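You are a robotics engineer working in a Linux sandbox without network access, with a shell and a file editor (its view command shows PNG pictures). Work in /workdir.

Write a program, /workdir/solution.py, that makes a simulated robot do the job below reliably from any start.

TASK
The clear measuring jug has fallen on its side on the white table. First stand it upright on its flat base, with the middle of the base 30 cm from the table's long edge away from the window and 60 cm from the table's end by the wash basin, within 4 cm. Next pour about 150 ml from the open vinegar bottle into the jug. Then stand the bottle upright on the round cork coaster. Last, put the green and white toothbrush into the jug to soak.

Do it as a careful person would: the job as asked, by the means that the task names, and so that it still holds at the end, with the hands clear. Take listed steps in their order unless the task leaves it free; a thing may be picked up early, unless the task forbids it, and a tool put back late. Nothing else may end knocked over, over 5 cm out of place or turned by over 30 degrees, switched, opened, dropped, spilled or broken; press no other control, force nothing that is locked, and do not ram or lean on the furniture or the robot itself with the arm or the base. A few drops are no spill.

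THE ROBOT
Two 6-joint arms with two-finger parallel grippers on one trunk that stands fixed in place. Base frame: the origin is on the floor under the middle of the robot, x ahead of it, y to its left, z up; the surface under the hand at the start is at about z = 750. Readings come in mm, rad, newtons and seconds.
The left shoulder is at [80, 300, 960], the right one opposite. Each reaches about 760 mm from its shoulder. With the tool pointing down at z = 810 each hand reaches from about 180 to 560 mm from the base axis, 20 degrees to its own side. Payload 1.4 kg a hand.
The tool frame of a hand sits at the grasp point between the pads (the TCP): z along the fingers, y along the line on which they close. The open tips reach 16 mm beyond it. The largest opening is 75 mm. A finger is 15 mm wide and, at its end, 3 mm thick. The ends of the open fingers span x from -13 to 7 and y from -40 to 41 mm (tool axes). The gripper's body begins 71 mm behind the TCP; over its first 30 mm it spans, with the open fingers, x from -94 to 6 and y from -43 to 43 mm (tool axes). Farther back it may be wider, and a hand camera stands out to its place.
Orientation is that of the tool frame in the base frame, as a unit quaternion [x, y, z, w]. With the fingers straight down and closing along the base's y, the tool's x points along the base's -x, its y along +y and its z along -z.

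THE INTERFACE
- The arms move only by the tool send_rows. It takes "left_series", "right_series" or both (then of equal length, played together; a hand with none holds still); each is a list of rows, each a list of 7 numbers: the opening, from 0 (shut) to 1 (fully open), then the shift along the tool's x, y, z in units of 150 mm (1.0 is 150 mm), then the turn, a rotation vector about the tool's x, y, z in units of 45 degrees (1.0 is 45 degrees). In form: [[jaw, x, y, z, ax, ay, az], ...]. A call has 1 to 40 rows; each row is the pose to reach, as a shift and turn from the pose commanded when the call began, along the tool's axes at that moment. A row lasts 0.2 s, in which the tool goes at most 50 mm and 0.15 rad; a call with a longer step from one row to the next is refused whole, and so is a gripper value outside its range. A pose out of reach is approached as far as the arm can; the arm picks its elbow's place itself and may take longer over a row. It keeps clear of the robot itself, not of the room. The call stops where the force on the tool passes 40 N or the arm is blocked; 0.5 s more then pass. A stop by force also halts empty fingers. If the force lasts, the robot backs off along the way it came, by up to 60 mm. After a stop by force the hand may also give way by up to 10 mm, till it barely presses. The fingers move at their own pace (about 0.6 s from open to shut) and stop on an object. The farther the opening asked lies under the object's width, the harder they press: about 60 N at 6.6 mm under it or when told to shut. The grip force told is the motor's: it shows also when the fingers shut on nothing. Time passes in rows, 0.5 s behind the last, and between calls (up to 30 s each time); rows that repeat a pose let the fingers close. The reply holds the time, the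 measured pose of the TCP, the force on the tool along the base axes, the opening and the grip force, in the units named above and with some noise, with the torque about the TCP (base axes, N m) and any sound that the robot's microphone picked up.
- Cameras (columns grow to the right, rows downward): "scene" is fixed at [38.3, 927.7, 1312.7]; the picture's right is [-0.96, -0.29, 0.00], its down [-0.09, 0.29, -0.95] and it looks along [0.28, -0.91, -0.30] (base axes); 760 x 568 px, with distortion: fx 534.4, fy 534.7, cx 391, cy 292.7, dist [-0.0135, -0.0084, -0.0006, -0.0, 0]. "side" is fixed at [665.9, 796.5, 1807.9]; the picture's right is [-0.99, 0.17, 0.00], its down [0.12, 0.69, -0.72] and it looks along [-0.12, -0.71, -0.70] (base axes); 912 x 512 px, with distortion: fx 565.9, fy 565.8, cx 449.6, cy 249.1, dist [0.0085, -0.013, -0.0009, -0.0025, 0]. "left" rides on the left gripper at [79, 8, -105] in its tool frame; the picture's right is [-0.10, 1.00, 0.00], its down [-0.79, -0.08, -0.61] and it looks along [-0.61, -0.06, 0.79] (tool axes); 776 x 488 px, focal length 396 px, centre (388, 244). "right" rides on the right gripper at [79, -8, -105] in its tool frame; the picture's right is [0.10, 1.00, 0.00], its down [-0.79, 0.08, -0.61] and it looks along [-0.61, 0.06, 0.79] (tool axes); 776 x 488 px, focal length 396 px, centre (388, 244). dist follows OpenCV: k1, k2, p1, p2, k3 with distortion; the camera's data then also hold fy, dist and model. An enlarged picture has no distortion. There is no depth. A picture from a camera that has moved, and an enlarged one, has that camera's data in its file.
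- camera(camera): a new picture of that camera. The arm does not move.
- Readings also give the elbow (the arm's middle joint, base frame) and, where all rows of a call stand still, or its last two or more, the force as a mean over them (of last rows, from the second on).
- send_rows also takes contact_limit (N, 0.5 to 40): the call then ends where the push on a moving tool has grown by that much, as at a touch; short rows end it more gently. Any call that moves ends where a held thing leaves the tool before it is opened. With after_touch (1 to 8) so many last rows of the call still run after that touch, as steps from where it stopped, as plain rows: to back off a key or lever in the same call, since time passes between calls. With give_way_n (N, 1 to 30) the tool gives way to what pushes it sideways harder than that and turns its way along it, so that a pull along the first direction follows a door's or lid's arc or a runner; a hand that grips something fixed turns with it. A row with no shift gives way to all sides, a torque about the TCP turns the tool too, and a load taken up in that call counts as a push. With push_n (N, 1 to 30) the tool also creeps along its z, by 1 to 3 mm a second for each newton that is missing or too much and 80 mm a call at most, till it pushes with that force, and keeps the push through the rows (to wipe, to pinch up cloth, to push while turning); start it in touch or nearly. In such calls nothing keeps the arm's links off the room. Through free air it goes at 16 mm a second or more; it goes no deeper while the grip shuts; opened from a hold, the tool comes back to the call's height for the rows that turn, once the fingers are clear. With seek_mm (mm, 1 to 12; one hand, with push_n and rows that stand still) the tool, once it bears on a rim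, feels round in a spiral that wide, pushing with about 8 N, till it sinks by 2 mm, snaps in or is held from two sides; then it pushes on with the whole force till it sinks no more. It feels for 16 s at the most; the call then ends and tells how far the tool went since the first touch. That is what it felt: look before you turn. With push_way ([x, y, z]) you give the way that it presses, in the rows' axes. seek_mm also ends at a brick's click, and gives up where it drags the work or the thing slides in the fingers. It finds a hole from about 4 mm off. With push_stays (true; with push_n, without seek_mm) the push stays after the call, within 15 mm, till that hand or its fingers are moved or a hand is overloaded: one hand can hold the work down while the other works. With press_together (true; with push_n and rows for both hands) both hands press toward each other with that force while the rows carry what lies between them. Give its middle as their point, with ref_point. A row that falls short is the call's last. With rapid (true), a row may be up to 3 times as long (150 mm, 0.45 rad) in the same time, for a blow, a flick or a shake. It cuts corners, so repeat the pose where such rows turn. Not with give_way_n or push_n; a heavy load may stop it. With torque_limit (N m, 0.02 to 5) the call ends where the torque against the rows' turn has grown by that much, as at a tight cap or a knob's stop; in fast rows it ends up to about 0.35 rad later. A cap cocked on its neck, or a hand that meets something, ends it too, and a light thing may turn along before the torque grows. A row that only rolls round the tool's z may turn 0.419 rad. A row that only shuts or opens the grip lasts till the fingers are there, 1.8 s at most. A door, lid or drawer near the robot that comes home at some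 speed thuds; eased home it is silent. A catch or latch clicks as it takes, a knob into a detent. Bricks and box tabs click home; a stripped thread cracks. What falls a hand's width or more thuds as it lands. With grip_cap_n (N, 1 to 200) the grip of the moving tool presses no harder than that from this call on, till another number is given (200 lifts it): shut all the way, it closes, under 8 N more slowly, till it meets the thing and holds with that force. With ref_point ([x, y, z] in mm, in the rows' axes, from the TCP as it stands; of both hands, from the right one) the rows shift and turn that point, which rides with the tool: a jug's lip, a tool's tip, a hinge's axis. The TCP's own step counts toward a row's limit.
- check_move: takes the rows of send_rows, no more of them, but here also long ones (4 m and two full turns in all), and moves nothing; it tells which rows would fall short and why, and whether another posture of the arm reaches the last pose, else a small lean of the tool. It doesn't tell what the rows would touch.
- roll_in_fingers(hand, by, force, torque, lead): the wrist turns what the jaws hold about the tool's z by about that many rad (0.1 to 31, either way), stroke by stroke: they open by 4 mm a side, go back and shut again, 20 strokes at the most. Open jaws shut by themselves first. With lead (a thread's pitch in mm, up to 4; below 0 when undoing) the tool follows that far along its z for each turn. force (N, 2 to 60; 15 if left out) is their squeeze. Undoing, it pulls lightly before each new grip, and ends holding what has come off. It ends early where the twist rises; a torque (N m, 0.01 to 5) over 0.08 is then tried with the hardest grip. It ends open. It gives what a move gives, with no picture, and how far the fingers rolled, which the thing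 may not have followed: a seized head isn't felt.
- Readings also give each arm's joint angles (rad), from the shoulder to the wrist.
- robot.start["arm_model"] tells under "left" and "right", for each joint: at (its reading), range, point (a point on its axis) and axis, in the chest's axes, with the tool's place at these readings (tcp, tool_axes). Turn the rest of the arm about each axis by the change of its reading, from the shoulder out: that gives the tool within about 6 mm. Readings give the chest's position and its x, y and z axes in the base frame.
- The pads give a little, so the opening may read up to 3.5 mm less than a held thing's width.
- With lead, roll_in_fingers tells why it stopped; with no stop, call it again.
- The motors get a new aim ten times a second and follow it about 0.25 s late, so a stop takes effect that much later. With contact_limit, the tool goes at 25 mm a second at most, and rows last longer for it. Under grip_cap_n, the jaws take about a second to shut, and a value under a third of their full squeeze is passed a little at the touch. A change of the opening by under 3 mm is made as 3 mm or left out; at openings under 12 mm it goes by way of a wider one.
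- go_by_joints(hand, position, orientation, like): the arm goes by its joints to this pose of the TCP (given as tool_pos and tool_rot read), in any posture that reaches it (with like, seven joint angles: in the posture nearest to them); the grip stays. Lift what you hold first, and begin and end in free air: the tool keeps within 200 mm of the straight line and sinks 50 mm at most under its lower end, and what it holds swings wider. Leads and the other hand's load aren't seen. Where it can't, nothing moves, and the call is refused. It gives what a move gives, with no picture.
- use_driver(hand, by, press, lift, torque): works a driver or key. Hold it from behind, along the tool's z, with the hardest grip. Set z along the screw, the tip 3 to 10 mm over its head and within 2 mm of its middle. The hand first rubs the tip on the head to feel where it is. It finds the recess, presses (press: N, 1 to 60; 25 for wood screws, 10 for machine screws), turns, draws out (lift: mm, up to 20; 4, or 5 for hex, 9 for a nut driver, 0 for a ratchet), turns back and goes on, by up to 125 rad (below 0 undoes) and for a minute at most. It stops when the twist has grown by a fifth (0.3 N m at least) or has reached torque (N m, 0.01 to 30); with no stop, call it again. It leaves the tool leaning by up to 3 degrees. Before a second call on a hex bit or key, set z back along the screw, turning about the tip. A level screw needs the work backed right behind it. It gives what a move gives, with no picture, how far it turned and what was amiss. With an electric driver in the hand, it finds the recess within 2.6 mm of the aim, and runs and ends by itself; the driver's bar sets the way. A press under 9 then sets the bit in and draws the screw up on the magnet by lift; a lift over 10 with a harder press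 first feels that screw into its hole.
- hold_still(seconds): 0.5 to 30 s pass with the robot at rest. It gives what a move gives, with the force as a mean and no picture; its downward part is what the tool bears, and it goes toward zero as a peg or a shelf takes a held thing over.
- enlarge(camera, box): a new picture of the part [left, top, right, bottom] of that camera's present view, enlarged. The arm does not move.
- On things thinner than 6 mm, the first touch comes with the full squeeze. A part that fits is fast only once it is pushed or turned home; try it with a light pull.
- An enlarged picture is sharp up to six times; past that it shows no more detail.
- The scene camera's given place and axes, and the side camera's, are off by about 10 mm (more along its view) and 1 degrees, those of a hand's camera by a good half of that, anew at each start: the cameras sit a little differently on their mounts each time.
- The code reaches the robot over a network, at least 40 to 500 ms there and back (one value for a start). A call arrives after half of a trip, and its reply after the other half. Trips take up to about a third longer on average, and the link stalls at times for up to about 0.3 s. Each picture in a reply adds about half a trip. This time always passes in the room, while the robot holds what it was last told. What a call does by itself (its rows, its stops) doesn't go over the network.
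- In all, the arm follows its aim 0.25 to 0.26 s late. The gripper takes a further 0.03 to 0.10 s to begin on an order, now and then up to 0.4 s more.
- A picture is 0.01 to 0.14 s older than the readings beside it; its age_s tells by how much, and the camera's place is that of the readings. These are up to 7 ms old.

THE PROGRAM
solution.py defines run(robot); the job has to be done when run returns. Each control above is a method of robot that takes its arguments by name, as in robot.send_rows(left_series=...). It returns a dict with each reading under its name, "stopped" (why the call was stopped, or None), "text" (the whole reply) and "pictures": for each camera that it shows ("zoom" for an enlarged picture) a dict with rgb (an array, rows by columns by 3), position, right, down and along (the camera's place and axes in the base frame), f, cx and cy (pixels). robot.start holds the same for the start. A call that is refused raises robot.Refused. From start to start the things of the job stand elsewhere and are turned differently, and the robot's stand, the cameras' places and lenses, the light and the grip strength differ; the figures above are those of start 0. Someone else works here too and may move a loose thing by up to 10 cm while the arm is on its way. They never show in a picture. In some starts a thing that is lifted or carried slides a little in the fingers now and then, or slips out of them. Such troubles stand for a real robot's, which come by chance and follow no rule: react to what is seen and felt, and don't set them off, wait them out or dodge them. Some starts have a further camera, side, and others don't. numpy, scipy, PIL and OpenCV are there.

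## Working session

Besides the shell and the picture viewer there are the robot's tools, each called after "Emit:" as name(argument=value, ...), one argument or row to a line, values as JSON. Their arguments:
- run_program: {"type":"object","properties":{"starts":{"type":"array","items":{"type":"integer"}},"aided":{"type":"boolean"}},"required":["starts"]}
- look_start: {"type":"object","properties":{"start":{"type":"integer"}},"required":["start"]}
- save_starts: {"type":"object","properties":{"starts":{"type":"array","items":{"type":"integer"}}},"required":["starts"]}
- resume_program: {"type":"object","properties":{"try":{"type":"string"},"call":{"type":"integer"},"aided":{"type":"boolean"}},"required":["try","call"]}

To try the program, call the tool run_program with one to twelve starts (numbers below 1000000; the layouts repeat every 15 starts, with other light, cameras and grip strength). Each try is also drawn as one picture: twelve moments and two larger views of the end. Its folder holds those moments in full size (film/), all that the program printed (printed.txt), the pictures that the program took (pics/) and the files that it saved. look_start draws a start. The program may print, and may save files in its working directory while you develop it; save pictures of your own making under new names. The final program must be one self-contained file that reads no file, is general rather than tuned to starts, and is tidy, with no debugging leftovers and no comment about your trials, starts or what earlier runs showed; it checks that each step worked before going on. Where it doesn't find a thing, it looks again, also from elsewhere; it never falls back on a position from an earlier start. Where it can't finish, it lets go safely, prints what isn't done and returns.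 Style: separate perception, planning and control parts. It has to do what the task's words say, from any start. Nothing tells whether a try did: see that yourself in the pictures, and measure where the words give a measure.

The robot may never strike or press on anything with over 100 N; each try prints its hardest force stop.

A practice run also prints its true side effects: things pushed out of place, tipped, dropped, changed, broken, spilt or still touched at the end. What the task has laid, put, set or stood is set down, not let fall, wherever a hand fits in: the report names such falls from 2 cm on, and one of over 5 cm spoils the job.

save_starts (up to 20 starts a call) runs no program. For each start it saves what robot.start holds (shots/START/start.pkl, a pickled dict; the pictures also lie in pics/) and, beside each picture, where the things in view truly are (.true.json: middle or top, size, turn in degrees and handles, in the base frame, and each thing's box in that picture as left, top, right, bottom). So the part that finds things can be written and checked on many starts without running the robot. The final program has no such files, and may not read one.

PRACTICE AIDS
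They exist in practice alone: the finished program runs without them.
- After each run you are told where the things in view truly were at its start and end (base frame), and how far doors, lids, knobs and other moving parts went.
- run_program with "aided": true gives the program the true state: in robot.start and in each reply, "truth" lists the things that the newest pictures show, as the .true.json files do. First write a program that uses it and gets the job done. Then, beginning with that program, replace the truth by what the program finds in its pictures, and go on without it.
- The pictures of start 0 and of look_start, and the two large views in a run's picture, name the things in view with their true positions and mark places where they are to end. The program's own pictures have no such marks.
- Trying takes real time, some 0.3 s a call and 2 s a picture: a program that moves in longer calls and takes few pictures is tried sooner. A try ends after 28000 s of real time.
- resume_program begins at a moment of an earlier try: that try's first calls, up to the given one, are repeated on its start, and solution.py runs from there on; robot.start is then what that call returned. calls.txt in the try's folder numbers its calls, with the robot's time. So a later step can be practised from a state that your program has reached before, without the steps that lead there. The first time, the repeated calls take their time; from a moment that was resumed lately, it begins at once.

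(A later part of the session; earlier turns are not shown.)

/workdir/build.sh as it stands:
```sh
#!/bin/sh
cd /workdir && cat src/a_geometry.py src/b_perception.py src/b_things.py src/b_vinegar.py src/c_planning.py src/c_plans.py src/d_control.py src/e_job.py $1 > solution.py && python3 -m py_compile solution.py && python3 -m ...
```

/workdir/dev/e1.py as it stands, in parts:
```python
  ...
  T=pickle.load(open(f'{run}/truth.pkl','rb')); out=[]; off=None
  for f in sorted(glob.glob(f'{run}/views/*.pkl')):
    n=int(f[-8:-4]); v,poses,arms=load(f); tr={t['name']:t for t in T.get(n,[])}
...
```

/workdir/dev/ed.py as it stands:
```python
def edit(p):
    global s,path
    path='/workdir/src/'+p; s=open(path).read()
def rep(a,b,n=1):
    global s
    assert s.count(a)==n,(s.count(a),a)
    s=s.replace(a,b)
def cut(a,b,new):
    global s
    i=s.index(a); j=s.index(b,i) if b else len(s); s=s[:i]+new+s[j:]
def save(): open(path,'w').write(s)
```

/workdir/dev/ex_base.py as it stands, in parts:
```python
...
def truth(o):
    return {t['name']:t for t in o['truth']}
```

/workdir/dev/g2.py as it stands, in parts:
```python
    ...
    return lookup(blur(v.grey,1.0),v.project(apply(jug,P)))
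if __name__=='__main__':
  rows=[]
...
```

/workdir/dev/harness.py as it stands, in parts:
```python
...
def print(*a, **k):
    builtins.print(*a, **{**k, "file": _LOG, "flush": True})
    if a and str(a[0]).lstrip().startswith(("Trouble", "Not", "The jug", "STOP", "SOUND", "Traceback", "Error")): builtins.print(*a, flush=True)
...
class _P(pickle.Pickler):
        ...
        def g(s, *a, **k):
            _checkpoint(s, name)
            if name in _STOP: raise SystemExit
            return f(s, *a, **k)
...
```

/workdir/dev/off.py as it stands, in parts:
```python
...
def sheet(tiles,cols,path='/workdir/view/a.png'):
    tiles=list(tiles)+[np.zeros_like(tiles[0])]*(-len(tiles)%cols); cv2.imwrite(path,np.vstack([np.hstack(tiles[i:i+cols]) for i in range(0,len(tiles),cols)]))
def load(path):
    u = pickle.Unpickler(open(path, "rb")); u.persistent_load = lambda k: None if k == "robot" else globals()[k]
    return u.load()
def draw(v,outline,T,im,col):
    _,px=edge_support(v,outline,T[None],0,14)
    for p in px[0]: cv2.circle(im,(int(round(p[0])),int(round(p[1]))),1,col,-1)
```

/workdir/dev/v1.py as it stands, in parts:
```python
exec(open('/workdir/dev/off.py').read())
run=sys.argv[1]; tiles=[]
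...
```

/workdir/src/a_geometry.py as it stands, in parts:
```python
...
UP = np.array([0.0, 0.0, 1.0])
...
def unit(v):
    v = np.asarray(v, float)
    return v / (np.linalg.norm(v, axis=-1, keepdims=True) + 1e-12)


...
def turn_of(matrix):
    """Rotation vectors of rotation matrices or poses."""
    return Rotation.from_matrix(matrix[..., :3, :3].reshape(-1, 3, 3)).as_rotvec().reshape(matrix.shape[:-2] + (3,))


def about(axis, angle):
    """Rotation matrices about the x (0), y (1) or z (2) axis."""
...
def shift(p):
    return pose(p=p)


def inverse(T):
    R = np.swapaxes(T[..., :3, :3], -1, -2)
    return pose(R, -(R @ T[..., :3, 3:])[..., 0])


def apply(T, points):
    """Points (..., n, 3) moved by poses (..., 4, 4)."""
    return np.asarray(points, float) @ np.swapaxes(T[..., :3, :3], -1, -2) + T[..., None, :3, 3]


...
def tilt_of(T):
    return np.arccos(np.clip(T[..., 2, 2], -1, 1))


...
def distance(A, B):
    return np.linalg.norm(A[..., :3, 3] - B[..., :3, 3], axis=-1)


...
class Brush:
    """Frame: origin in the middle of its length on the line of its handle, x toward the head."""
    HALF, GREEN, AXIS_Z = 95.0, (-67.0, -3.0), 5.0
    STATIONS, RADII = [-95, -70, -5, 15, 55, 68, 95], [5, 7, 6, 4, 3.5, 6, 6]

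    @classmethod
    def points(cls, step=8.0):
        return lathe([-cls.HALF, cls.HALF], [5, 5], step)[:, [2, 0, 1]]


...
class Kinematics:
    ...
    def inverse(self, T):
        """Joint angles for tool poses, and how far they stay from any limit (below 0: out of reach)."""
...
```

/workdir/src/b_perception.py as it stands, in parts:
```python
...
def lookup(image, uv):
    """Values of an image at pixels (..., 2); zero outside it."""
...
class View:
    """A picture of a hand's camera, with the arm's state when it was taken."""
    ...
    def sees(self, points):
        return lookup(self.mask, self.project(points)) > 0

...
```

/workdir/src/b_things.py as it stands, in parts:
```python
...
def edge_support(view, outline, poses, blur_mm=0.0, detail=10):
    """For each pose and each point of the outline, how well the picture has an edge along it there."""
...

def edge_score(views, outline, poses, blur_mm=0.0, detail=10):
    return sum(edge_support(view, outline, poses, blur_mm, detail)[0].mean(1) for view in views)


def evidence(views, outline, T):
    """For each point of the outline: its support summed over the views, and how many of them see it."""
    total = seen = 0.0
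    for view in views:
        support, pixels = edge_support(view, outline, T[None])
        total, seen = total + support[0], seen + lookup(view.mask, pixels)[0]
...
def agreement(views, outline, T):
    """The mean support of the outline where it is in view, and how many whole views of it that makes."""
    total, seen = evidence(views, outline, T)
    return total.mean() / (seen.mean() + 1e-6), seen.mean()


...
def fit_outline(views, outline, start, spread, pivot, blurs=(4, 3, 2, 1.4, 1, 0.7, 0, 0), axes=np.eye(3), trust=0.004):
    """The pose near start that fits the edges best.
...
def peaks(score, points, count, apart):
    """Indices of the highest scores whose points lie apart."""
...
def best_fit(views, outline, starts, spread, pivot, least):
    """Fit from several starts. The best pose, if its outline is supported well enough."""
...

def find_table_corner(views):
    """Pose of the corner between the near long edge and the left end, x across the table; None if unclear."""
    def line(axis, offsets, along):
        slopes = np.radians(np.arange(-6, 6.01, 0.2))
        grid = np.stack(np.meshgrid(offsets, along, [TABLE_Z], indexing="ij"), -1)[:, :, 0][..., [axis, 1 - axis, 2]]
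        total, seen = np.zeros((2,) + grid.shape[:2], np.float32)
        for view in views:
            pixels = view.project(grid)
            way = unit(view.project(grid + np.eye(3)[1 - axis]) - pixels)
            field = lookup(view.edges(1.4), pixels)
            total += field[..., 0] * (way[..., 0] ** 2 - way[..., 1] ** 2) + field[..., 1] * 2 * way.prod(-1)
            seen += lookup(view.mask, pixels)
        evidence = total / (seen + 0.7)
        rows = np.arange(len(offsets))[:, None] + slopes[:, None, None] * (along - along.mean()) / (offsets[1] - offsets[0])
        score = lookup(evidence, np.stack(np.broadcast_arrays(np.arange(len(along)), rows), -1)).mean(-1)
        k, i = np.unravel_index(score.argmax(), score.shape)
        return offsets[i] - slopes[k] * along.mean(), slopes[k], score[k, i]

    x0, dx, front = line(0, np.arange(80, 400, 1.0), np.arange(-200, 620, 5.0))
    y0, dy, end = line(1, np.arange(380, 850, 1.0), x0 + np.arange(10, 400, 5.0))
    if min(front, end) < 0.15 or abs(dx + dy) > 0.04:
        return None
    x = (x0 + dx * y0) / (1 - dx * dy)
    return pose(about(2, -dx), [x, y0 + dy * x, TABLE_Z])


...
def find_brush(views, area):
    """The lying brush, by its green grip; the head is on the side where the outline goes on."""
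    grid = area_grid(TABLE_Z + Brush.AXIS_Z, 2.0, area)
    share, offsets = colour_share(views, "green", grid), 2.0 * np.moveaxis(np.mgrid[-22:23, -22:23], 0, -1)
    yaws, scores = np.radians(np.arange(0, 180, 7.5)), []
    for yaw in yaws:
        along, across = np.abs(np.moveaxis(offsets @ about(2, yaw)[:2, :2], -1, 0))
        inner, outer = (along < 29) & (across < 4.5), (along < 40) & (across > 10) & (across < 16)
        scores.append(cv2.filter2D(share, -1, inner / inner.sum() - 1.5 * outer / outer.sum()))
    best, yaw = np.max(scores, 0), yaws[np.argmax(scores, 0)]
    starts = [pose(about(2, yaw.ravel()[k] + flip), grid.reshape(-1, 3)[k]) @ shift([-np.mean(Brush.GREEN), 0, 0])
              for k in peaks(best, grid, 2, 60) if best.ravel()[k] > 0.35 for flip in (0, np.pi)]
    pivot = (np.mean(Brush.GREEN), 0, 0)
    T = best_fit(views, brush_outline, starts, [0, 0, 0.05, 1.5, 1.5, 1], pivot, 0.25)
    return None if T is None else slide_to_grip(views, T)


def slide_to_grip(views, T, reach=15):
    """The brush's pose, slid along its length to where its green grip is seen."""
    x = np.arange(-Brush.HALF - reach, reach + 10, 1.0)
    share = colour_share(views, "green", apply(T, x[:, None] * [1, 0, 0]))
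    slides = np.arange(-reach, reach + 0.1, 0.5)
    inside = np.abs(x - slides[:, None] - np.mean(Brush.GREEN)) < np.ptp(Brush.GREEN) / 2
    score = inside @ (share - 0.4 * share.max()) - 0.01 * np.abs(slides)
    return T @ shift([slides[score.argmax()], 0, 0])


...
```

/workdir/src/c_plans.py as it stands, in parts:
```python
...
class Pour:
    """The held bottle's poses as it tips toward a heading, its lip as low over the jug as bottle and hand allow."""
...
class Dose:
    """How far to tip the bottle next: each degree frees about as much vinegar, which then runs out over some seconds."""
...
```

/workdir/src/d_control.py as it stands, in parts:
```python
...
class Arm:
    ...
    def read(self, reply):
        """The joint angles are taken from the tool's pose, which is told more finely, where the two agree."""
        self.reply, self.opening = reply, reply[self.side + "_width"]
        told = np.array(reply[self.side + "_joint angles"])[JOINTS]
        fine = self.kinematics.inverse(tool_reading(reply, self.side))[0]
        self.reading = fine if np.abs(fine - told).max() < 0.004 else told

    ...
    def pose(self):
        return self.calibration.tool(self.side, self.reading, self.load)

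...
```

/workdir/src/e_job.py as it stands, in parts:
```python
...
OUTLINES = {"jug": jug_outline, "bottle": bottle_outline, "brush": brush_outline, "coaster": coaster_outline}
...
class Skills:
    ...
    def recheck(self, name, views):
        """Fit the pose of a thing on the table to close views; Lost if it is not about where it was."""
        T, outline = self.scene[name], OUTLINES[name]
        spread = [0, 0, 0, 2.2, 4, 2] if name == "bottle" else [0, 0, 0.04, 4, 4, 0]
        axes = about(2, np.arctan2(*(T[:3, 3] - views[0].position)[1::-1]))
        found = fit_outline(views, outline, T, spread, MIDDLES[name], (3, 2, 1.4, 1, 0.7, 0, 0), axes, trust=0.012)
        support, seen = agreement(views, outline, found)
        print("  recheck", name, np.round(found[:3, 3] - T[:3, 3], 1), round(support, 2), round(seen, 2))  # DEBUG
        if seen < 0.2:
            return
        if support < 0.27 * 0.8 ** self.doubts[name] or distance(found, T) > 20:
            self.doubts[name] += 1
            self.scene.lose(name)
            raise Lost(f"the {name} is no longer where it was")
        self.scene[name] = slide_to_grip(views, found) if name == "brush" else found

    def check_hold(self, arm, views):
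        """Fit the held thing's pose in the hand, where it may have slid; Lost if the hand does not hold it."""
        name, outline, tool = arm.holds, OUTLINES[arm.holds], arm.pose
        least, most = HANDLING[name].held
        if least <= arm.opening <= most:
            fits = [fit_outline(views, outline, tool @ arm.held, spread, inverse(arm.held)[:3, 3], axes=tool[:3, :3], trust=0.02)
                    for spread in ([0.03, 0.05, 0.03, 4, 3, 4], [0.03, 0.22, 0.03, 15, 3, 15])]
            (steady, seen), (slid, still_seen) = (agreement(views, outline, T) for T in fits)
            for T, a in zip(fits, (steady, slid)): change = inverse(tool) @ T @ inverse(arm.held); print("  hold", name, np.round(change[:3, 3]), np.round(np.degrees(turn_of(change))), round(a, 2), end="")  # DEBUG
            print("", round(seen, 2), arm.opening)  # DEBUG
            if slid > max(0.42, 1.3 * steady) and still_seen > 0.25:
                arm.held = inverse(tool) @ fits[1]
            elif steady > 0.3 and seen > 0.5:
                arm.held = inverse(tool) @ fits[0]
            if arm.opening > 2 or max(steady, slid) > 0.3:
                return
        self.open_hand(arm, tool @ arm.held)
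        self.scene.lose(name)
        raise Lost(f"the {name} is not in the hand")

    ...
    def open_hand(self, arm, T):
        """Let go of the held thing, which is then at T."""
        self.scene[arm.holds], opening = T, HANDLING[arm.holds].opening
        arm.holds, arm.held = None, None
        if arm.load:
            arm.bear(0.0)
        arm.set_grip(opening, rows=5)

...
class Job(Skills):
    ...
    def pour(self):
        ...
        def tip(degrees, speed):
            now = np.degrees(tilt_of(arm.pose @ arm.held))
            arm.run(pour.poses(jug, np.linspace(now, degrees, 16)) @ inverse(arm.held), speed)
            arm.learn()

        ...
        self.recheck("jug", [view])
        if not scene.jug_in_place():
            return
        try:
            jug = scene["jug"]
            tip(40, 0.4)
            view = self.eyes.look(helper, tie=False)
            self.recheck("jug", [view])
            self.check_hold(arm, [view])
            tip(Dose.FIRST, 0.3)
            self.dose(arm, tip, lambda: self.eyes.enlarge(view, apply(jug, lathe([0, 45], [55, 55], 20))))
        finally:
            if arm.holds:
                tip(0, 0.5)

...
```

```bash
cd /workdir && cat > dev/h3.py <<'EOF'
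# benchmark of hold fits with made-up slides
exec(open('/workdir/dev/off.py').read())
def cases():
  for run in sorted(glob.glob('/workdir/runs/02[567]*')+glob.glob('/workdir/runs/02[89]*')+glob.glob('/workdir/runs/03*')):
    fs=sorted(glob.glob(f'{run}/views/*.pkl')); seq=[]
    for f in fs:
        v,poses,arms=load(f)
        h=[(s,a) for s,a in arms.items() if a[2]]
        if h and not v.whole: seq.append((int(f[-8:-4]),v,h[0][0],h[0][1]))
    for k,(n,v,side,(P,held,name)) in enumerate(seq):
        if v.side==side: continue
        nxt=seq[k+1] if k+1<len(seq) else None
        if nxt and nxt[1].side==side and nxt[0]-n<=3: yield run[14:],n,name,[nxt[1],v],nxt[3][0],held
        elif name=='bottle' and 0.5<tilt_of(P@held)<0.9: yield run[14:],n,name,[v],P,held
KEY={'bottle':[[0,0,0],[0,0,233]],'jug':[[50,0,0],[-50,0,0],[0,50,0],[0,-50,0]],'brush':[[95,0,0],[-95,0,0]]}
def old(views,name,tool,held,ratio=1.0,margin=0.02):
    o=OUTLINES[name]
    fits=[fit_outline(views,o,tool@held,s,inverse(held)[:3,3],axes=tool[:3,:3],trust=0.02) for s in ([0.03,0.05,0.03,4,3,4],[0.03,0.22,0.03,15,3,15])]
    a,b=(agreement(views,o,T)[0] for T in fits)
    return fits[int(b>ratio*a+margin)]
def grid(views,name,tool,held,pen=0.04,n=3,bl=2.5):
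    o=OUTLINES[name]
    x,z,a=(g.ravel() for g in np.meshgrid(np.arange(-40,41,4),np.arange(-32,33,4),np.arange(-0.3,0.31,0.05)))
    slides=pose(about(1,a),np.stack([x,0*x,z],-1)); size=np.sqrt(x**2+z**2+(120*a)**2)/30
    poses=tool@slides@held
    score=edge_score(views,o,poses,bl,6); score=score/score.max()-2*pen*size
    ks=peaks(score,np.stack([x,z,120*a],-1),n,10)
    starts=[tool@held]+[poses[k] for k in ks]
    fits=[fit_outline(views,o,T,[0.03,0.04,0.03,3,3,3],inverse(held)[:3,3],(2,1.4,1,0.7,0,0),axes=tool[:3,:3],trust=0.02) for T in starts]
    sc=edge_score(views,o,np.array(fits)); sc=sc/sc.max()-pen*np.r_[0,size[ks]]
    return fits[int(sc.argmax())]
if __name__=='__main__':
  rng=np.random.default_rng(1); E=collections.defaultdict(list); t=collections.Counter()
  for run,n,name,views,tool,held in cases():
    ref=grid(views,name,tool,held); d=inverse(tool)@ref@inverse(held); line=f"{run[4:]} {n} {name} {d[:3,3].round().astype(int)} {np.degrees(turn_of(d))[1]:.0f} sup {agreement(views,OUTLINES[name],ref)[0]:.2f} |"
    H=inverse(tool)@ref
    down={'bottle':H[:3,:3]@-UP,'jug':H[:3,:3]@-UP,'brush':H[:3,0]}[name]*[1,0,1]
    for s,a in ((0,0),(15,0),(30,0),(12,0.2),(20,-0.15)):
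        start=inverse(pose(about(1,a),unit(down)*s))@H; line+=' '
        for f in (old,grid):
            t0=time.time(); T=f(views,name,tool,start); t[f.__name__]+=time.time()-t0
            e=np.linalg.norm(apply(T,KEY[name])-apply(ref,KEY[name]),axis=1).max(); E[name,len(views),f.__name__].append(e); line+=f"{e:.0f}/"
    print(line,flush=True); View.DERIVED.clear()
  for k,e in sorted(E.items()): print(k,len(e),np.median(e).round(1),(np.array(e)>12).mean().round(2),(np.array(e)>20).mean().round(2))
  print(t)
EOF
time python3 dev/h3.py
```

```text
start0 77 jug [-3  2 -3] -0 sup 0.47 | 1/0/ 2/0/ 2/1/ 2/1/ 1/2/
start0 118 bottle [  0  -2 -13] -5 sup 0.44 | 2/2/ 3/1/ 2/1/ 11/3/ 2/2/
start0 158 bottle [ 4 -1  3] 1 sup 0.52 | 4/0/ 4/0/ 5/1/ 4/4/ 5/0/
start0 230 brush [-11   0   2] -1 sup 0.62 | 1/0/ 6/1/ 6/0/ 0/1/ 6/6/
start10 75 jug [-5  0 -1] -4 sup 0.43 | 1/1/ 2/1/ 2/1/ 3/2/ 2/3/
start10 116 bottle [  4   0 -10] -5 sup 0.45 | 0/0/ 10/1/ 27/1/ 16/1/ 24/0/
start10 150 bottle [ 3  1 -5] -1 sup 0.47 | 0/0/ 15/2/ 7/7/ 3/7/ 3/0/
start10 216 brush [ 3 -1 -1] -1 sup 0.67 | 1/1/ 7/13/ 31/19/ 6/5/ 7/7/
start14 81 jug [-2  1 -1] -3 sup 0.40 | 2/2/ 2/3/ 1/2/ 2/3/ 2/2/
start14 119 bottle [-20   1  32] -14 sup 0.24 | 35/41/ 35/41/ 39/39/ 35/36/ 38/36/
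start14 153 bottle [ 6 -4  2] 0 sup 0.53 | 0/0/ 12/13/ 25/27/ 16/11/ 12/17/
start14 198 brush [2 1 3] 1 sup 0.61 | 1/1/ 17/17/ 29/17/ 6/6/ 18/6/
start2 79 jug [0 2 1] -3 sup 0.46 | 2/2/ 3/1/ 2/2/ 2/5/ 2/2/
start2 118 bottle [-5  1 -2] -1 sup 0.56 | 1/1/ 22/2/ 24/1/ 23/22/ 23/23/
start2 160 bottle [-12  -1  -5] -1 sup 0.46 | 8/0/ 13/0/ 8/0/ 8/0/ 8/0/
start2 252 brush [ 0  0 -2] 2 sup 0.69 | 1/1/ 18/0/ 18/18/ 6/0/ 12/2/
start16 79 jug [-4  2 -7] -0 sup 0.46 | 5/5/ 4/5/ 5/4/ 5/5/ 5/5/
start16 119 bottle [-42  -1  29] -17 sup 0.34 | 3/3/ 5/3/ 3/3/ 3/10/ 3/3/
start16 158 bottle [-2  0 -1] -0 sup 0.54 | 3/0/ 4/4/ 7/3/ 4/3/ 3/4/
start16 221 brush [-1  0 -1] 0 sup 0.56 | 2/7/ 16/7/ 17/7/ 13/7/ 17/6/
start18 75 jug [-3  2 -3] 2 sup 0.43 | 2/2/ 2/2/ 2/2/ 2/2/ 2/2/
start18 113 bottle [  0  -4 -10] -3 sup 0.42 | 4/3/ 4/3/ 4/3/ 3/5/ 4/5/
start18 148 bottle [5 1 3] -0 sup 0.45 | 4/2/ 2/7/ 2/9/ 2/6/ 2/7/
start18 191 brush [-1  0 -3] 3 sup 0.72 | 0/0/ 4/1/ 6/5/ 6/5/ 5/4/
start19 76 jug [ 0  6 -2] -1 sup 0.48 | 1/1/ 1/1/ 1/1/ 1/1/ 1/1/
start19 114 bottle [22  3 -8] 0 sup 0.60 | 1/1/ 7/2/ 2/1/ 10/1/ 1/1/
start19 155 bottle [  3   0 -18] -3 sup 0.72 | 3/3/ 4/10/ 3/4/ 4/13/ 4/4/
start19 202 brush [0 1 2] -1 sup 0.72 | 2/1/ 6/8/ 12/7/ 7/7/ 10/6/
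start20 79 jug [10  1 16] -4 sup 0.46 | 2/1/ 2/2/ 2/2/ 1/2/ 2/2/
start20 118 bottle [-3  2 -4] -2 sup 0.62 | 3/3/ 9/1/ 10/2/ 10/9/ 23/2/
start20 153 bottle [-11  -3  -1] 1 sup 0.67 | 4/1/ 4/2/ 5/6/ 5/6/ 1/1/
start20 200 brush [ 11   0 -10] -13 sup 0.69 | 1/1/ 12/6/ 21/6/ 1/10/ 6/6/
start21 76 jug [ 3  3 -4] -0 sup 0.45 | 1/1/ 2/1/ 1/1/ 1/1/ 1/1/
start21 116 bottle [ 0 -1 -6] -3 sup 0.46 | 0/0/ 11/0/ 1/0/ 0/1/ 16/0/
start21 153 bottle [ 4  0 -6] -4 sup 0.42 | 0/0/ 1/0/ 6/0/ 4/0/ 1/0/
start21 195 brush [ 2 -1 -6] -0 sup 0.64 | 0/0/ 16/16/ 28/13/ 15/6/ 18/18/
start22 77 jug [3 0 6] 0 sup 0.46 | 0/0/ 2/1/ 1/1/ 1/2/ 0/2/
start22 117 bottle [-1  1  0] 1 sup 0.57 | 4/8/ 5/5/ 5/5/ 5/8/ 5/8/
start22 154 bottle [-8 -1 -4] -0 sup 0.58 | 4/4/ 6/8/ 6/7/ 31/8/ 6/7/
start22 217 brush [-2  0 -8] 3 sup 0.59 | 1/0/ 12/13/ 30/7/ 12/12/ 12/12/
start23 76 jug [0 2 1] -1 sup 0.49 | 0/1/ 4/3/ 4/3/ 4/2/ 1/3/
start23 115 bottle [25  0 -1] 3 sup 0.58 | 1/1/ 1/2/ 2/1/ 1/1/ 1/3/
start23 154 bottle [12  1  8] -4 sup 0.60 | 0/0/ 0/0/ 0/2/ 0/0/ 0/0/
start23 203 brush [-44   0  -9] -0 sup 0.76 | 0/0/ 12/6/ 6/6/ 13/6/ 6/6/
start24 79 jug [-1  4 -8] -2 sup 0.42 | 2/2/ 2/2/ 2/2/ 2/2/ 2/2/
start24 120 bottle [-45  -1  24] -4 sup 0.29 | 10/47/ 13/29/ 14/25/ 47/44/ 22/26/
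start24 156 bottle [6 0 4] 3 sup 0.59 | 1/0/ 13/1/ 27/0/ 24/0/ 21/1/
start24 203 brush [-7  0 -1] 0 sup 0.56 | 0/0/ 12/0/ 25/12/ 12/0/ 18/0/
start26 76 jug [-6  1 -3] 1 sup 0.52 | 1/1/ 3/2/ 1/1/ 3/1/ 1/2/
start26 114 bottle [-13   0  30] -19 sup 0.42 | 1/1/ 1/5/ 30/2/ 0/0/ 21/80/
start26 155 bottle [-2  2 -5] -1 sup 0.59 | 2/2/ 2/2/ 2/2/ 2/2/ 2/1/
start26 219 brush [ 3  0 -5] -1 sup 0.73 | 2/2/ 6/2/ 8/2/ 32/1/ 6/9/
start27 75 jug [-5  2 -2] 1 sup 0.52 | 0/0/ 1/0/ 1/0/ 2/1/ 1/1/
start27 116 bottle [ 3  0 -1] 0 sup 0.64 | 1/0/ 7/1/ 0/0/ 12/1/ 0/1/
start27 153 bottle [-5 -1  4] -0 sup 0.56 | 3/3/ 6/15/ 13/14/ 23/17/ 14/16/
start27 202 brush [-5  0 -7] -0 sup 0.69 | 1/0/ 13/13/ 25/12/ 13/0/ 19/12/
('bottle', 1, 'grid') 70 2.0 0.19 0.19
('bottle', 1, 'old') 70 4.9 0.29 0.23
('bottle', 2, 'grid') 70 2.2 0.11 0.01
('bottle', 2, 'old') 70 3.9 0.17 0.09
('brush', 2, 'grid') 70 6.0 0.19 0.0
('brush', 2, 'old') 70 7.5 0.4 0.11
('jug', 2, 'grid') 70 1.7 0.0 0.0
('jug', 2, 'old') 70 1.8 0.0 0.0
Counter({'grid': 138.1631646156311, 'old': 70.01622533798218})
real	4m7.555s
user	4m0.574s
sys	0m7.974s
```

```bash
cd /workdir && cat > dev/h4.py <<'EOF'
exec(open('/workdir/dev/h3.py').read().split("if __name__")[0])
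tiles=[]
for run,n,name,views,tool,held in cases():
    if name=='bottle' and len(views)==1:
        v=views[0]; im=v.rgb[...,::-1].copy(); im[v.mask==0]=im[v.mask==0]*0.6; draw(v,bottle_outline,tool@held,im,(0,0,255)); cv2.putText(im,f'{run[4:]} {n}',(160,60),0,0.8,(0,255,255),2); tiles.append(cv2.resize(im[30:488,150:650],(400,366),interpolation=cv2.INTER_AREA))
sheet(tiles,4)
EOF
python3 dev/h4.py; sed -n 1,305p src/c_planning.py | grep -n "def viewing_postures" -A48
```

```text
199:def viewing_postures(space, mount, now, points, eye, count=10000):
200-    """Free postures, best first, whose camera shows the points from about the eye, or else from farther round them."""
201-    rng, middle = np.random.default_rng(1), points.mean(0)
202-    offset = rng.normal(size=(count, 3)) * np.geomspace(12, 200, count)[:, None]
203-    swing = rng.normal(size=count) * rng.permutation(np.geomspace(0.03, 1.2, count))
204-    eyes = middle + about(2, swing) @ (eye - middle) + offset
205-    aim = np.c_[rng.normal(0, 0.15, count), rng.normal(-0.24, 0.1, count), np.ones(count)]
206-    R = tool_axes(middle - eyes, np.cross(middle - eyes, rng.normal(size=(count, 3))))
207-    cameras = pose(R @ np.swapaxes(tool_axes(aim, np.cross(aim, [1, 0, 0])), 1, 2), eyes)
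208-    q, ok = space.solve(cameras @ inverse(mount))
209-    framed = in_frame(apply(inverse(cameras), points))
210-    cost = np.linalg.norm(offset, axis=1) / 50 + 2.5 * np.abs(swing) + 2 * np.linalg.norm(aim[:, :2] - [0, -0.24], axis=1)
211-    cost += 3 * np.maximum(0, np.abs(q[:, 4] - np.pi / 2) - 1.0) + 0.3 * np.linalg.norm(q - now, axis=1) + 10 * (1 - framed.mean(1))
212-    order, found = np.flatnonzero(ok)[np.argsort(cost[ok])], []
213-    centres, radii = (part[space.other_spheres[1] > 12] for part in space.other_spheres)
214-    for part in np.array_split(order, 1 + len(order) // 300):
215-        if not len(part) or len(found) > 20 and cost[part[0]] > np.sort(cost[found])[20]:
216-            break
217-        part = part[space.clearance(q[part], enough=36.0) > 35]
218-        hidden = (segment_distance(centres, cameras[part, None, :3, 3], points[None]) < radii).any(-1)
219-        cost[part] += 10 * (framed[part] & hidden).mean(1)
220-        found += list(part)
221-    return q[sorted(found, key=lambda k: cost[k])]
222-
223-
224-def way_up(space, tool, height):
225-    """Poses that raise the tool as far as the arm can, a little aslant where that keeps it clearer of its neighbours."""
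226-    ways = np.vstack([[0, 0, 0], circle(0.4, 0, 8)]) + UP
227-    poses = shift(ways[:, None] * np.linspace(0, height, 17)[:, None]) @ tool
228-    q, slack = space.kinematics.inverse(poses)
229-    reached = np.cumprod(slack >= np.minimum(JOINT_SLACK / 2, slack[:, :1]), axis=1) > 0
230-    gaps = np.minimum.accumulate(space.clearance(q[:, 1:], low=100, enough=25), axis=1) + space.clearance(q[:, 1:], 100, 25)
231-    best = (((gaps + 20) * reached[:, 1:]).mean(1) + 3 * (np.arange(len(ways)) == 0)).argmax()
232-    return poses[best, reached[best]]
233-
234-
235-class Scene:
236-    """Where the table and the things on it were last seen."""
237-    SHAPES = {"jug": Jug, "bottle": Bottle, "brush": Brush, "sprayer": Sprayer, "coaster": Coaster}
238-    TALL = ("jug", "bottle", "sprayer")
239-
240-    def __init__(self):
241-        self.corner, self.poses, self.vinegar = None, {}, 0.0
242-        self.sought = dict.fromkeys(self.SHAPES)      # things to be looked for, with the place where each last was
243-
244-    def __getitem__(self, name):
245-        return self.poses.get(name)
246-
247-    def __setitem__(self, name, T):
```

View /workdir/view/a.png

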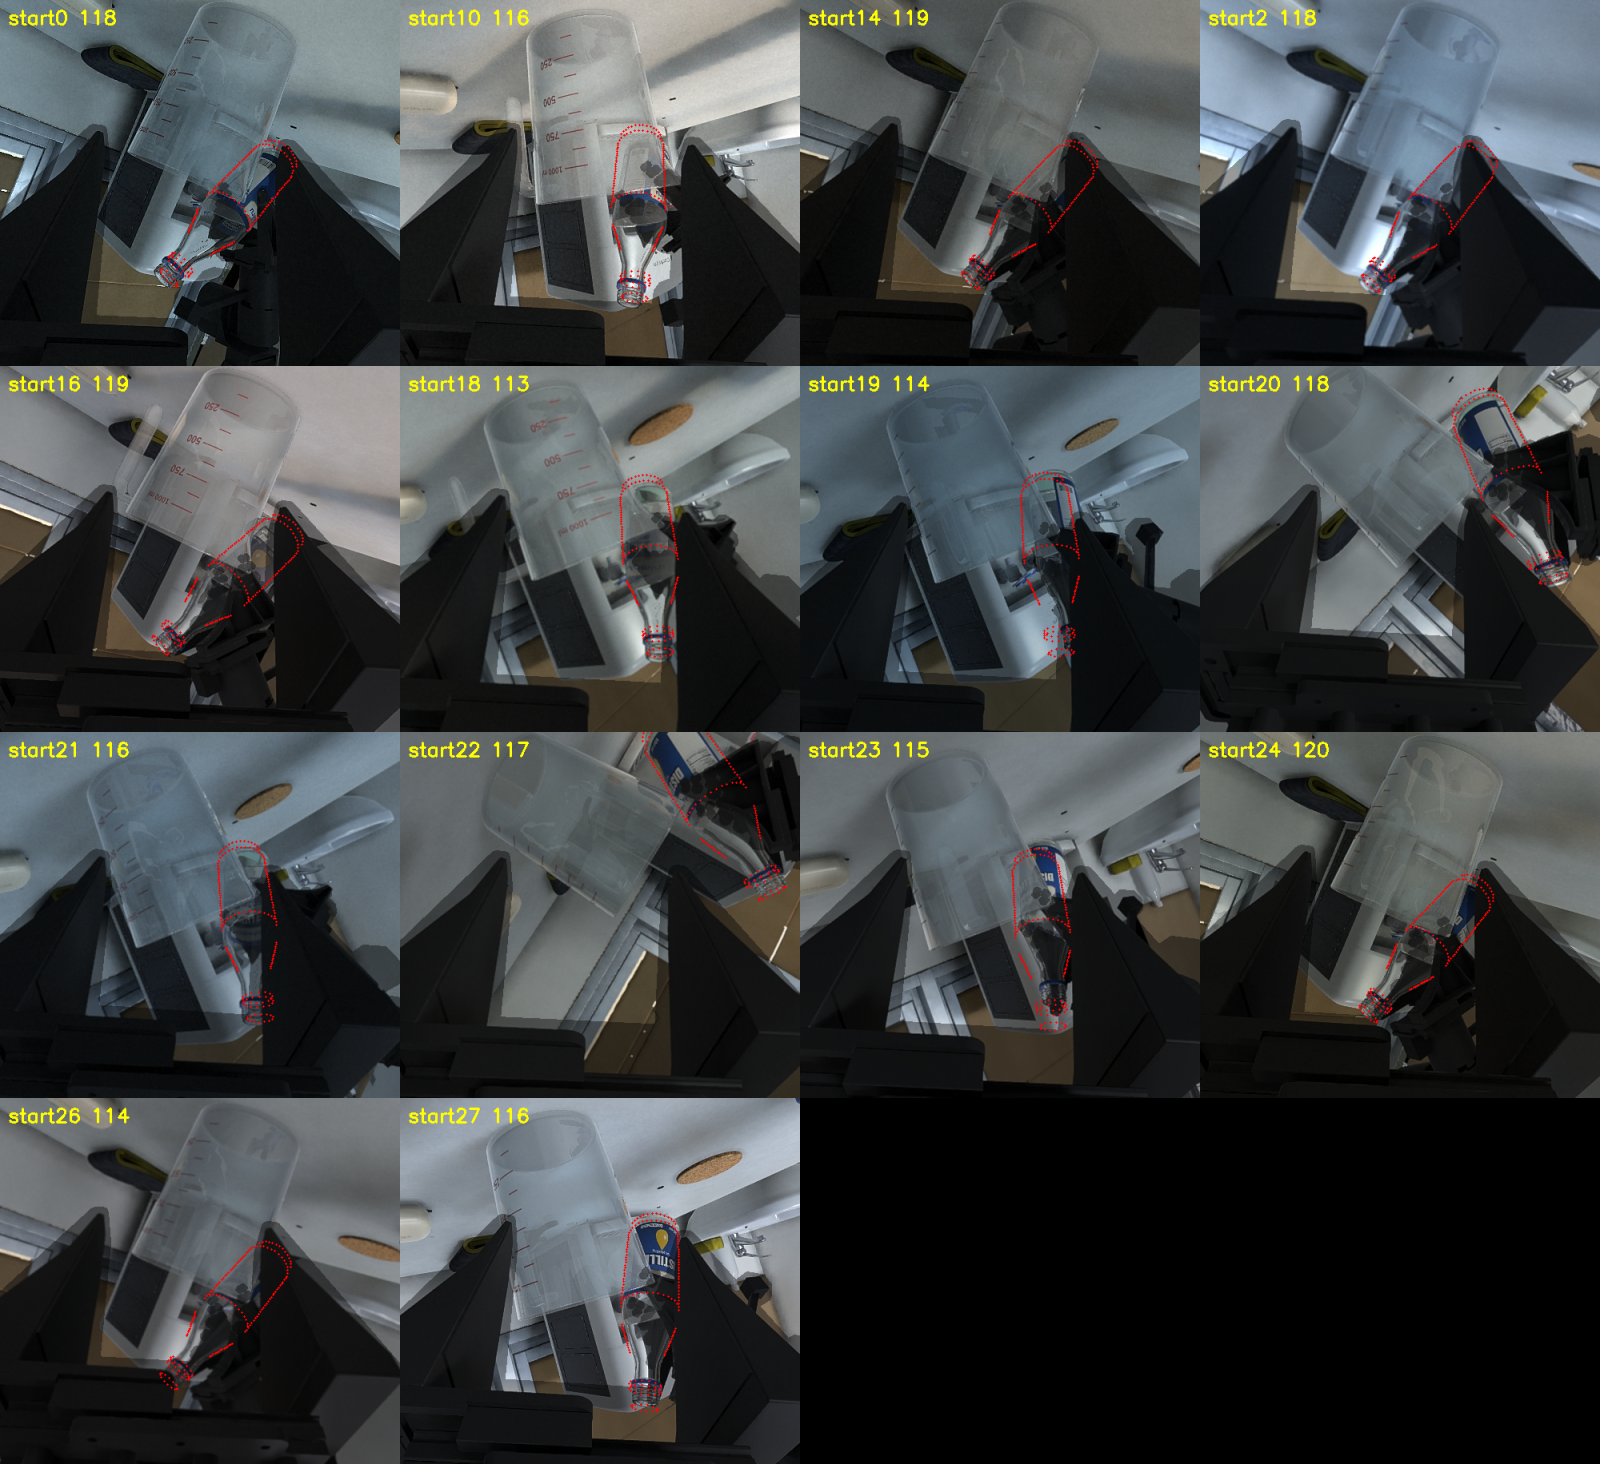

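```bash
cd /workdir && cat > dev/h5.py <<'EOF'
exec(open('/workdir/dev/h3.py').read().split("if __name__")[0])
def merit(views,o,poses,bl=0.0,detail=10,c=0.25):
    t=0
    for v in views:
        s,px=edge_support(v,o,poses,bl,detail); t=t+(s-c*lookup(v.mask,px)).mean(1)
    return t
def grid2(views,name,tool,held,pen=0.012,n=3,bl=2.0,c=0.25,c0=0.1):
    o=OUTLINES[name]
    x,z,a=(g.ravel() for g in np.meshgrid(np.arange(-36,37,4),np.arange(-28,29,4),np.arange(-0.25,0.26,0.05)))
    slides=pose(about(1,a),np.stack([x,0*x,z],-1)); size=np.sqrt(x**2+z**2+(120*a)**2)/30
    poses=tool@slides@held
    score=merit(views,o,poses,bl,6,c0)-pen*size
    ks=peaks(score,np.stack([x,z,120*a],-1),n,10)
    starts=[tool@held]+[poses[k] for k in ks]
    fits=[fit_outline(views,o,T,[0.03,0.04,0.03,3,3,3],inverse(held)[:3,3],(2,1.4,1,0.7,0,0),axes=tool[:3,:3],trust=0.02) for T in starts]
    sc=merit(views,o,np.array(fits),c=c)-pen*np.r_[0,size[ks]]
    return fits[int(sc.argmax())]
if __name__=='__main__':
  E=collections.defaultdict(list)
  for run,n,name,views,tool,held in cases():
    if name!='bottle' or len(views)>1: continue
    ref=grid2(views,name,tool,held); d=inverse(tool)@ref@inverse(held); line=f"{run[4:]} {n} {name} {d[:3,3].round().astype(int)} {np.degrees(turn_of(d))[1]:.0f} sup {agreement(views,OUTLINES[name],ref)[0]:.2f} |"
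    H=inverse(tool)@ref
    down={'bottle':H[:3,:3]@-UP,'jug':H[:3,:3]@-UP,'brush':H[:3,0]}[name]*[1,0,1]
    for s,a in ((0,0),(15,0),(30,0),(12,0.2),(20,-0.15)):
        start=inverse(pose(about(1,a),unit(down)*s))@H; line+=' '
        for k,f in (('a',grid2),('b',functools.partial(grid2,n=5,bl=1.4))):
            T=f(views,name,tool,start)
            e=np.linalg.norm(apply(T,KEY[name])-apply(ref,KEY[name]),axis=1); E[name,len(views),k].append(e[1]); line+=f"{e[0]:.0f},{e[1]:.0f}/"
    print(line,flush=True); View.DERIVED.clear()
  for k,e in sorted(E.items()): print(k,len(e),np.median(e).round(1),(np.array(e)>12).mean().round(2),(np.array(e)>20).mean().round(2))
EOF
time python3 dev/h5.py
```

```text
start0 118 bottle [  0  -2 -13] -5 sup 0.44 | 1,2/1,2/ 1,1/1,1/ 0,1/4,10/ 3,2/3,2/ 1,2/1,2/
start10 116 bottle [  4   0 -10] -5 sup 0.45 | 9,8/1,0/ 9,3/9,3/ 9,3/9,3/ 9,3/9,3/ 9,3/9,3/
start14 119 bottle [  1  -3 -13] 4 sup 0.45 | 1,2/1,2/ 2,3/1,4/ 22,22/3,9/ 1,3/1,2/ 2,6/1,2/
start2 118 bottle [-5  1 -2] -1 sup 0.57 | 1,0/1,0/ 22,22/22,23/ 23,24/23,23/ 1,0/1,0/ 22,22/22,22/
start16 119 bottle [ 1  0 -6] -0 sup 0.50 | 1,2/1,2/ 1,2/1,2/ 1,2/1,2/ 0,2/0,2/ 1,3/1,3/
start18 113 bottle [  0  -4 -10] -3 sup 0.42 | 2,3/5,10/ 2,5/2,5/ 2,3/2,3/ 3,5/3,5/ 2,5/2,5/
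start19 114 bottle [22  3 -8] 0 sup 0.60 | 1,1/1,1/ 2,1/2,1/ 1,1/1,1/ 1,0/1,0/ 1,0/1,0/
start20 118 bottle [-3  2 -4] -2 sup 0.62 | 1,3/1,3/ 1,1/1,1/ 1,2/1,2/ 1,2/1,3/ 2,1/1,3/
start21 116 bottle [ 0 -1 -6] -3 sup 0.45 | 1,1/1,1/ 1,1/1,1/ 1,1/1,1/ 1,1/1,1/ 1,1/1,1/
start22 117 bottle [-1  1  0] 1 sup 0.57 | 4,8/3,9/ 1,1/1,1/ 2,5/3,9/ 1,4/1,4/ 1,2/3,9/
start23 115 bottle [25  0 -1] 3 sup 0.58 | 1,0/1,0/ 1,2/1,2/ 0,1/0,1/ 1,0/1,0/ 1,1/3,6/
start24 120 bottle [-1 -3 -2] 0 sup 0.46 | 1,1/1,1/ 1,1/1,1/ 1,2/1,2/ 1,1/1,1/ 1,1/1,1/
start26 114 bottle [ 1 -3 -3] 0 sup 0.61 | 1,1/1,1/ 1,0/2,5/ 1,2/1,2/ 1,2/1,2/ 5,5/5,5/
start27 116 bottle [ 3  0 -1] 0 sup 0.64 | 0,0/0,0/ 1,1/1,1/ 0,0/0,1/ 1,1/1,1/ 0,1/0,1/
('bottle', 1, 'a') 70 1.6 0.06 0.06
('bottle', 1, 'b') 70 1.9 0.04 0.04
real	1m10.491s
user	1m9.242s
sys	0m1.499s
```

```bash
cd /workdir && cp -r src dev/src_bak4 && cat > /tmp/p1.py <<'EOF'
exec(open('/workdir/dev/ed.py').read())
edit('b_things.py')
rep('''def edge_score(views, outline, poses, blur_mm=0.0, detail=10):
    return sum(edge_support(view, outline, poses, blur_mm, detail)[0].mean(1) for view in views)
''','''def edge_score(views, outline, poses, blur_mm=0.0, detail=10):
    return sum(edge_support(view, outline, poses, blur_mm, detail)[0].mean(1) for view in views)


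def merit(views, outline, poses, blur_mm=0.0, detail=10, clutter=0.25):
    """For each pose, the outline's support beyond what clutter would give its visible part."""
    found = [edge_support(view, outline, poses, blur_mm, detail) for view in views]
    return sum((support - clutter * lookup(view.mask, pixels)).mean(1) for view, (support, pixels) in zip(views, found))
''')
rep('''def find_table_corner(views):''','''def fit_hold(views, outline, tool, held, tries):
    """A held thing's pose. Besides its last hold, so many ways in which it may have slid between the pads are tried."""
    slides = np.array(list(itertools.product(np.arange(-36, 37, 4), [0], np.arange(-28, 29, 4), np.arange(-30, 31, 6))))
    poses = tool @ pose(about(1, slides[:, 3] / 120), slides[:, :3]) @ held
    doubt = 0.0004 * np.linalg.norm(slides, axis=1)
    best = peaks(merit(views, outline, poses, 1.4, 6, clutter=0.1) - doubt, slides, tries, 10) if tries else []
    fits = np.array([fit_outline(views, outline, T, [0.03, 0.04, 0.03, 3, 3, 3], inverse(held)[:3, 3], (2, 1.4, 1, 0.7, 0, 0),
                                 tool[:3, :3], trust=0.02) for T in [tool @ held, *poses[best]]])
    return fits[np.argmax(merit(views, outline, fits) - np.r_[0, doubt[best]])]


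def find_table_corner(views):''')
rep('''    starts = [pose(about(2, yaw.ravel()[k] + flip), grid.reshape(-1, 3)[k]) @ shift([-np.mean(Brush.GREEN), 0, 0])
              for k in peaks(best, grid, 2, 60) if best.ravel()[k] > 0.35 for flip in (0, np.pi)]
    pivot = (np.mean(Brush.GREEN), 0, 0)
    T = best_fit(views, brush_outline, starts, [0, 0, 0.05, 1.5, 1.5, 1], pivot, 0.25)
    return None if T is None else slide_to_grip(views, T)
''','''    starts = [pose(about(2, yaw.ravel()[k] + flip), grid.reshape(-1, 3)[k]) @ shift(-Brush.GRIP)
              for k in peaks(best, grid, 2, 60) if best.ravel()[k] > 0.35 for flip in (0, np.pi)]
    T = best_fit(views, brush_outline, starts, [0, 0, 0.05, 1.5, 1.5, 1], Brush.GRIP, 0.25)
    return slide_to_grip(views, T) if T is not None and head_lead(views, T) > 0.06 else None


def head_lead(views, T):
    """By how much the lying brush fits the pictures better than it does with its head at the other end."""
    start = T @ pose(about(2, np.pi), Brush.GRIP) @ shift(-Brush.GRIP)
    other = fit_outline(views, brush_outline, start, [0, 0, 0.03, 1.5, 1.5, 1], Brush.GRIP, (2, 1.4, 1, 0.7, 0, 0))
    return merit(views, brush_outline, np.array([T, other])) @ [1, -1]
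''')
rep("inside = np.abs(x - slides[:, None] - np.mean(Brush.GREEN))","inside = np.abs(x - slides[:, None] - Brush.GRIP[0])")
save()
edit('a_geometry.py')
rep('''    HALF, GREEN, AXIS_Z = 95.0, (-67.0, -3.0), 5.0
''','''    HALF, GREEN, AXIS_Z = 95.0, (-67.0, -3.0), 5.0
    GRIP = np.array([np.mean(GREEN), 0, 0])
''')
save()
edit('e_job.py')
cut('''            fits = [fit_outline(views, outline, tool @ arm.held, spread''','''        self.open_hand(arm, tool @ arm.held)
''','''            watched = any(view.side != arm.side for view in views)
            T = fit_hold(views, outline, tool, arm.held, tries=4 * watched)
            support = agreement(views, outline, T)[0]
            change = inverse(tool) @ T @ inverse(arm.held); print("  hold", name, watched, np.round(change[:3, 3]), np.round(np.degrees(turn_of(change))), round(support, 2), arm.opening)  # DEBUG
            if watched and support > 0.3:
                arm.held = inverse(tool) @ (slide_to_grip(views, T) if name == "brush" else T)
            if arm.opening > 2 or support > 0.3:
                return
''')
rep('''        if support < 0.27 * 0.8 ** self.doubts[name] or distance(found, T) > 20:
''','''        if name == "brush": print("  lead", head_lead(views, found).round(3))  # DEBUG
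        if (support < 0.27 * 0.8 ** self.doubts[name] or distance(found, T) > 20
                or name == "brush" and head_lead(views, found) < -0.03):
''')
rep('''            self.check_hold(arm, [view])
            tip(Dose.FIRST, 0.3)
''','''            self.check_hold(arm, [view])
            pour = Pour(inverse(arm.held), pour.spin, pour.way)
            tip(Dose.FIRST, 0.3)
''')
save()
EOF
cat dev/ed.py; python3 /tmp/p1.py; grep -n "def check_hold" -A20 src/e_job.py
cat > dev/b2.py <<'EOF'
exec(open('/workdir/dev/off.py').read())
for run in sorted(glob.glob('/workdir/runs/02[567]*')):
    TR=pickle.load(open(f'{run}/truth.pkl','rb')); seq=[]; first=None
    for f in sorted(glob.glob(f'{run}/views/*.pkl')):
        n=int(f[-8:-4]); v,poses,arms=load(f); t=[t for t in TR.get(n,[]) if 'brush' in t['name']]
        if t and not v.whole and t[0]['centre'][2]<765 and n>100 and not any(a[2] for a in arms.values()):
            T=pose(about(2,np.radians(t[0]['yaw'])),np.r_[t[0]['centre'][:2],755])
            if v.sees(apply(T,np.outer([-60,-35,-10],[1,0,0]))).sum()>=2 and distance(v.pose,T)<560: seq.append((n,v,T))
    out=[]
    for n,v,T in seq:
        T=fit_outline([v],brush_outline,T,[0,0,0.05,6,6,0],Brush.GRIP); T=slide_to_grip([v],T)
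        out.append(f"{n}:{distance(v.pose,T):.0f}mm {head_lead([v],T):.2f}")
    print(run[18:],*out,sep=' | '); View.DERIVED.clear()
EOF
python3 dev/b2.py
```

```text
def edit(p):
    global s,path
    path='/workdir/src/'+p; s=open(path).read()
def rep(a,b,n=1):
    global s
    assert s.count(a)==n,(s.count(a),a)
    s=s.replace(a,b)
def cut(a,b,new):
    global s
    i=s.index(a); j=s.index(b,i) if b else len(s); s=s[:i]+new+s[j:]
def save(): open(path,'w').write(s)
171:    def check_hold(self, arm, views):
172-        """Fit the held thing's pose in the hand, where it may have slid; Lost if the hand does not hold it."""
173-        name, outline, tool = arm.holds, OUTLINES[arm.holds], arm.pose
174-        least, most = HANDLING[name].held
175-        if least <= arm.opening <= most:
176-            watched = any(view.side != arm.side for view in views)
177-            T = fit_hold(views, outline, tool, arm.held, tries=4 * watched)
178-            support = agreement(views, outline, T)[0]
179-            change = inverse(tool) @ T @ inverse(arm.held); print("  hold", name, watched, np.round(change[:3, 3]), np.round(np.degrees(turn_of(change))), round(support, 2), arm.opening)  # DEBUG
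180-            if watched and support > 0.3:
181-                arm.held = inverse(tool) @ (slide_to_grip(views, T) if name == "brush" else T)
182-            if arm.opening > 2 or support > 0.3:
183-                return
184-        self.open_hand(arm, tool @ arm.held)
185-        self.scene.lose(name)
186-        raise Lost(f"the {name} is not in the hand")
187-
188-    # ---- taking and setting down ----
189-
190-    def choose(self, name, plan):
191-        """The arm with the best options for taking a thing, and those options."""
start0 | 181:421mm 0.27 | 187:190mm 0.13 | 190:134mm 0.14 | 205:428mm 0.35 | 209:429mm 0.27 | 215:192mm 0.14 | 219:137mm 0.14
start10 | 173:422mm 0.25 | 177:428mm 0.31 | 183:214mm 0.17 | 186:192mm 0.13 | 193:410mm 0.23 | 197:461mm 0.19 | 201:286mm 0.36 | 204:244mm 0.35
start14 | 175:422mm 0.30 | 179:440mm 0.34 | 184:188mm 0.07 | 187:134mm 0.11
start2 | 183:418mm 0.30 | 187:409mm 0.27 | 191:195mm 0.13 | 194:138mm 0.14 | 228:422mm 0.29 | 232:416mm 0.32 | 236:194mm 0.11 | 239:138mm 0.13
start16 | 104:541mm 0.10 | 181:417mm 0.36 | 185:437mm 0.35 | 189:190mm 0.09 | 192:170mm 0.19 | 198:415mm 0.34 | 202:407mm 0.16 | 206:210mm 0.14 | 209:155mm 0.10
start18 | 171:411mm 0.33 | 175:263mm 0.33 | 178:218mm 0.28
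start19 | 178:423mm 0.28 | 182:417mm 0.26 | 186:233mm 0.16 | 189:180mm 0.15
start20 | 176:429mm 0.33 | 180:425mm 0.39 | 184:218mm 0.13 | 187:165mm 0.13
start21 | 176:424mm 0.30 | 180:213mm 0.14 | 183:158mm 0.13
start22 | 103:541mm -0.07 | 177:414mm 0.26 | 181:401mm 0.26 | 185:208mm 0.14 | 194:462mm 0.34 | 198:418mm 0.33 | 202:300mm 0.34 | 205:256mm 0.34
start23 | 101:527mm 0.10 | 180:404mm 0.14 | 188:218mm 0.22 | 191:162mm 0.23
start24 | 179:422mm 0.30 | 183:425mm 0.25 | 187:208mm 0.12 | 190:152mm 0.12
start26 | 178:437mm 0.35 | 182:430mm 0.32 | 189:173mm 0.02 | 195:416mm 0.20 | 199:405mm 0.22 | 204:316mm 0.39 | 207:256mm 0.36
start27 | 176:418mm 0.29 | 180:418mm 0.36 | 185:208mm 0.12 | 189:152mm 0.12
```

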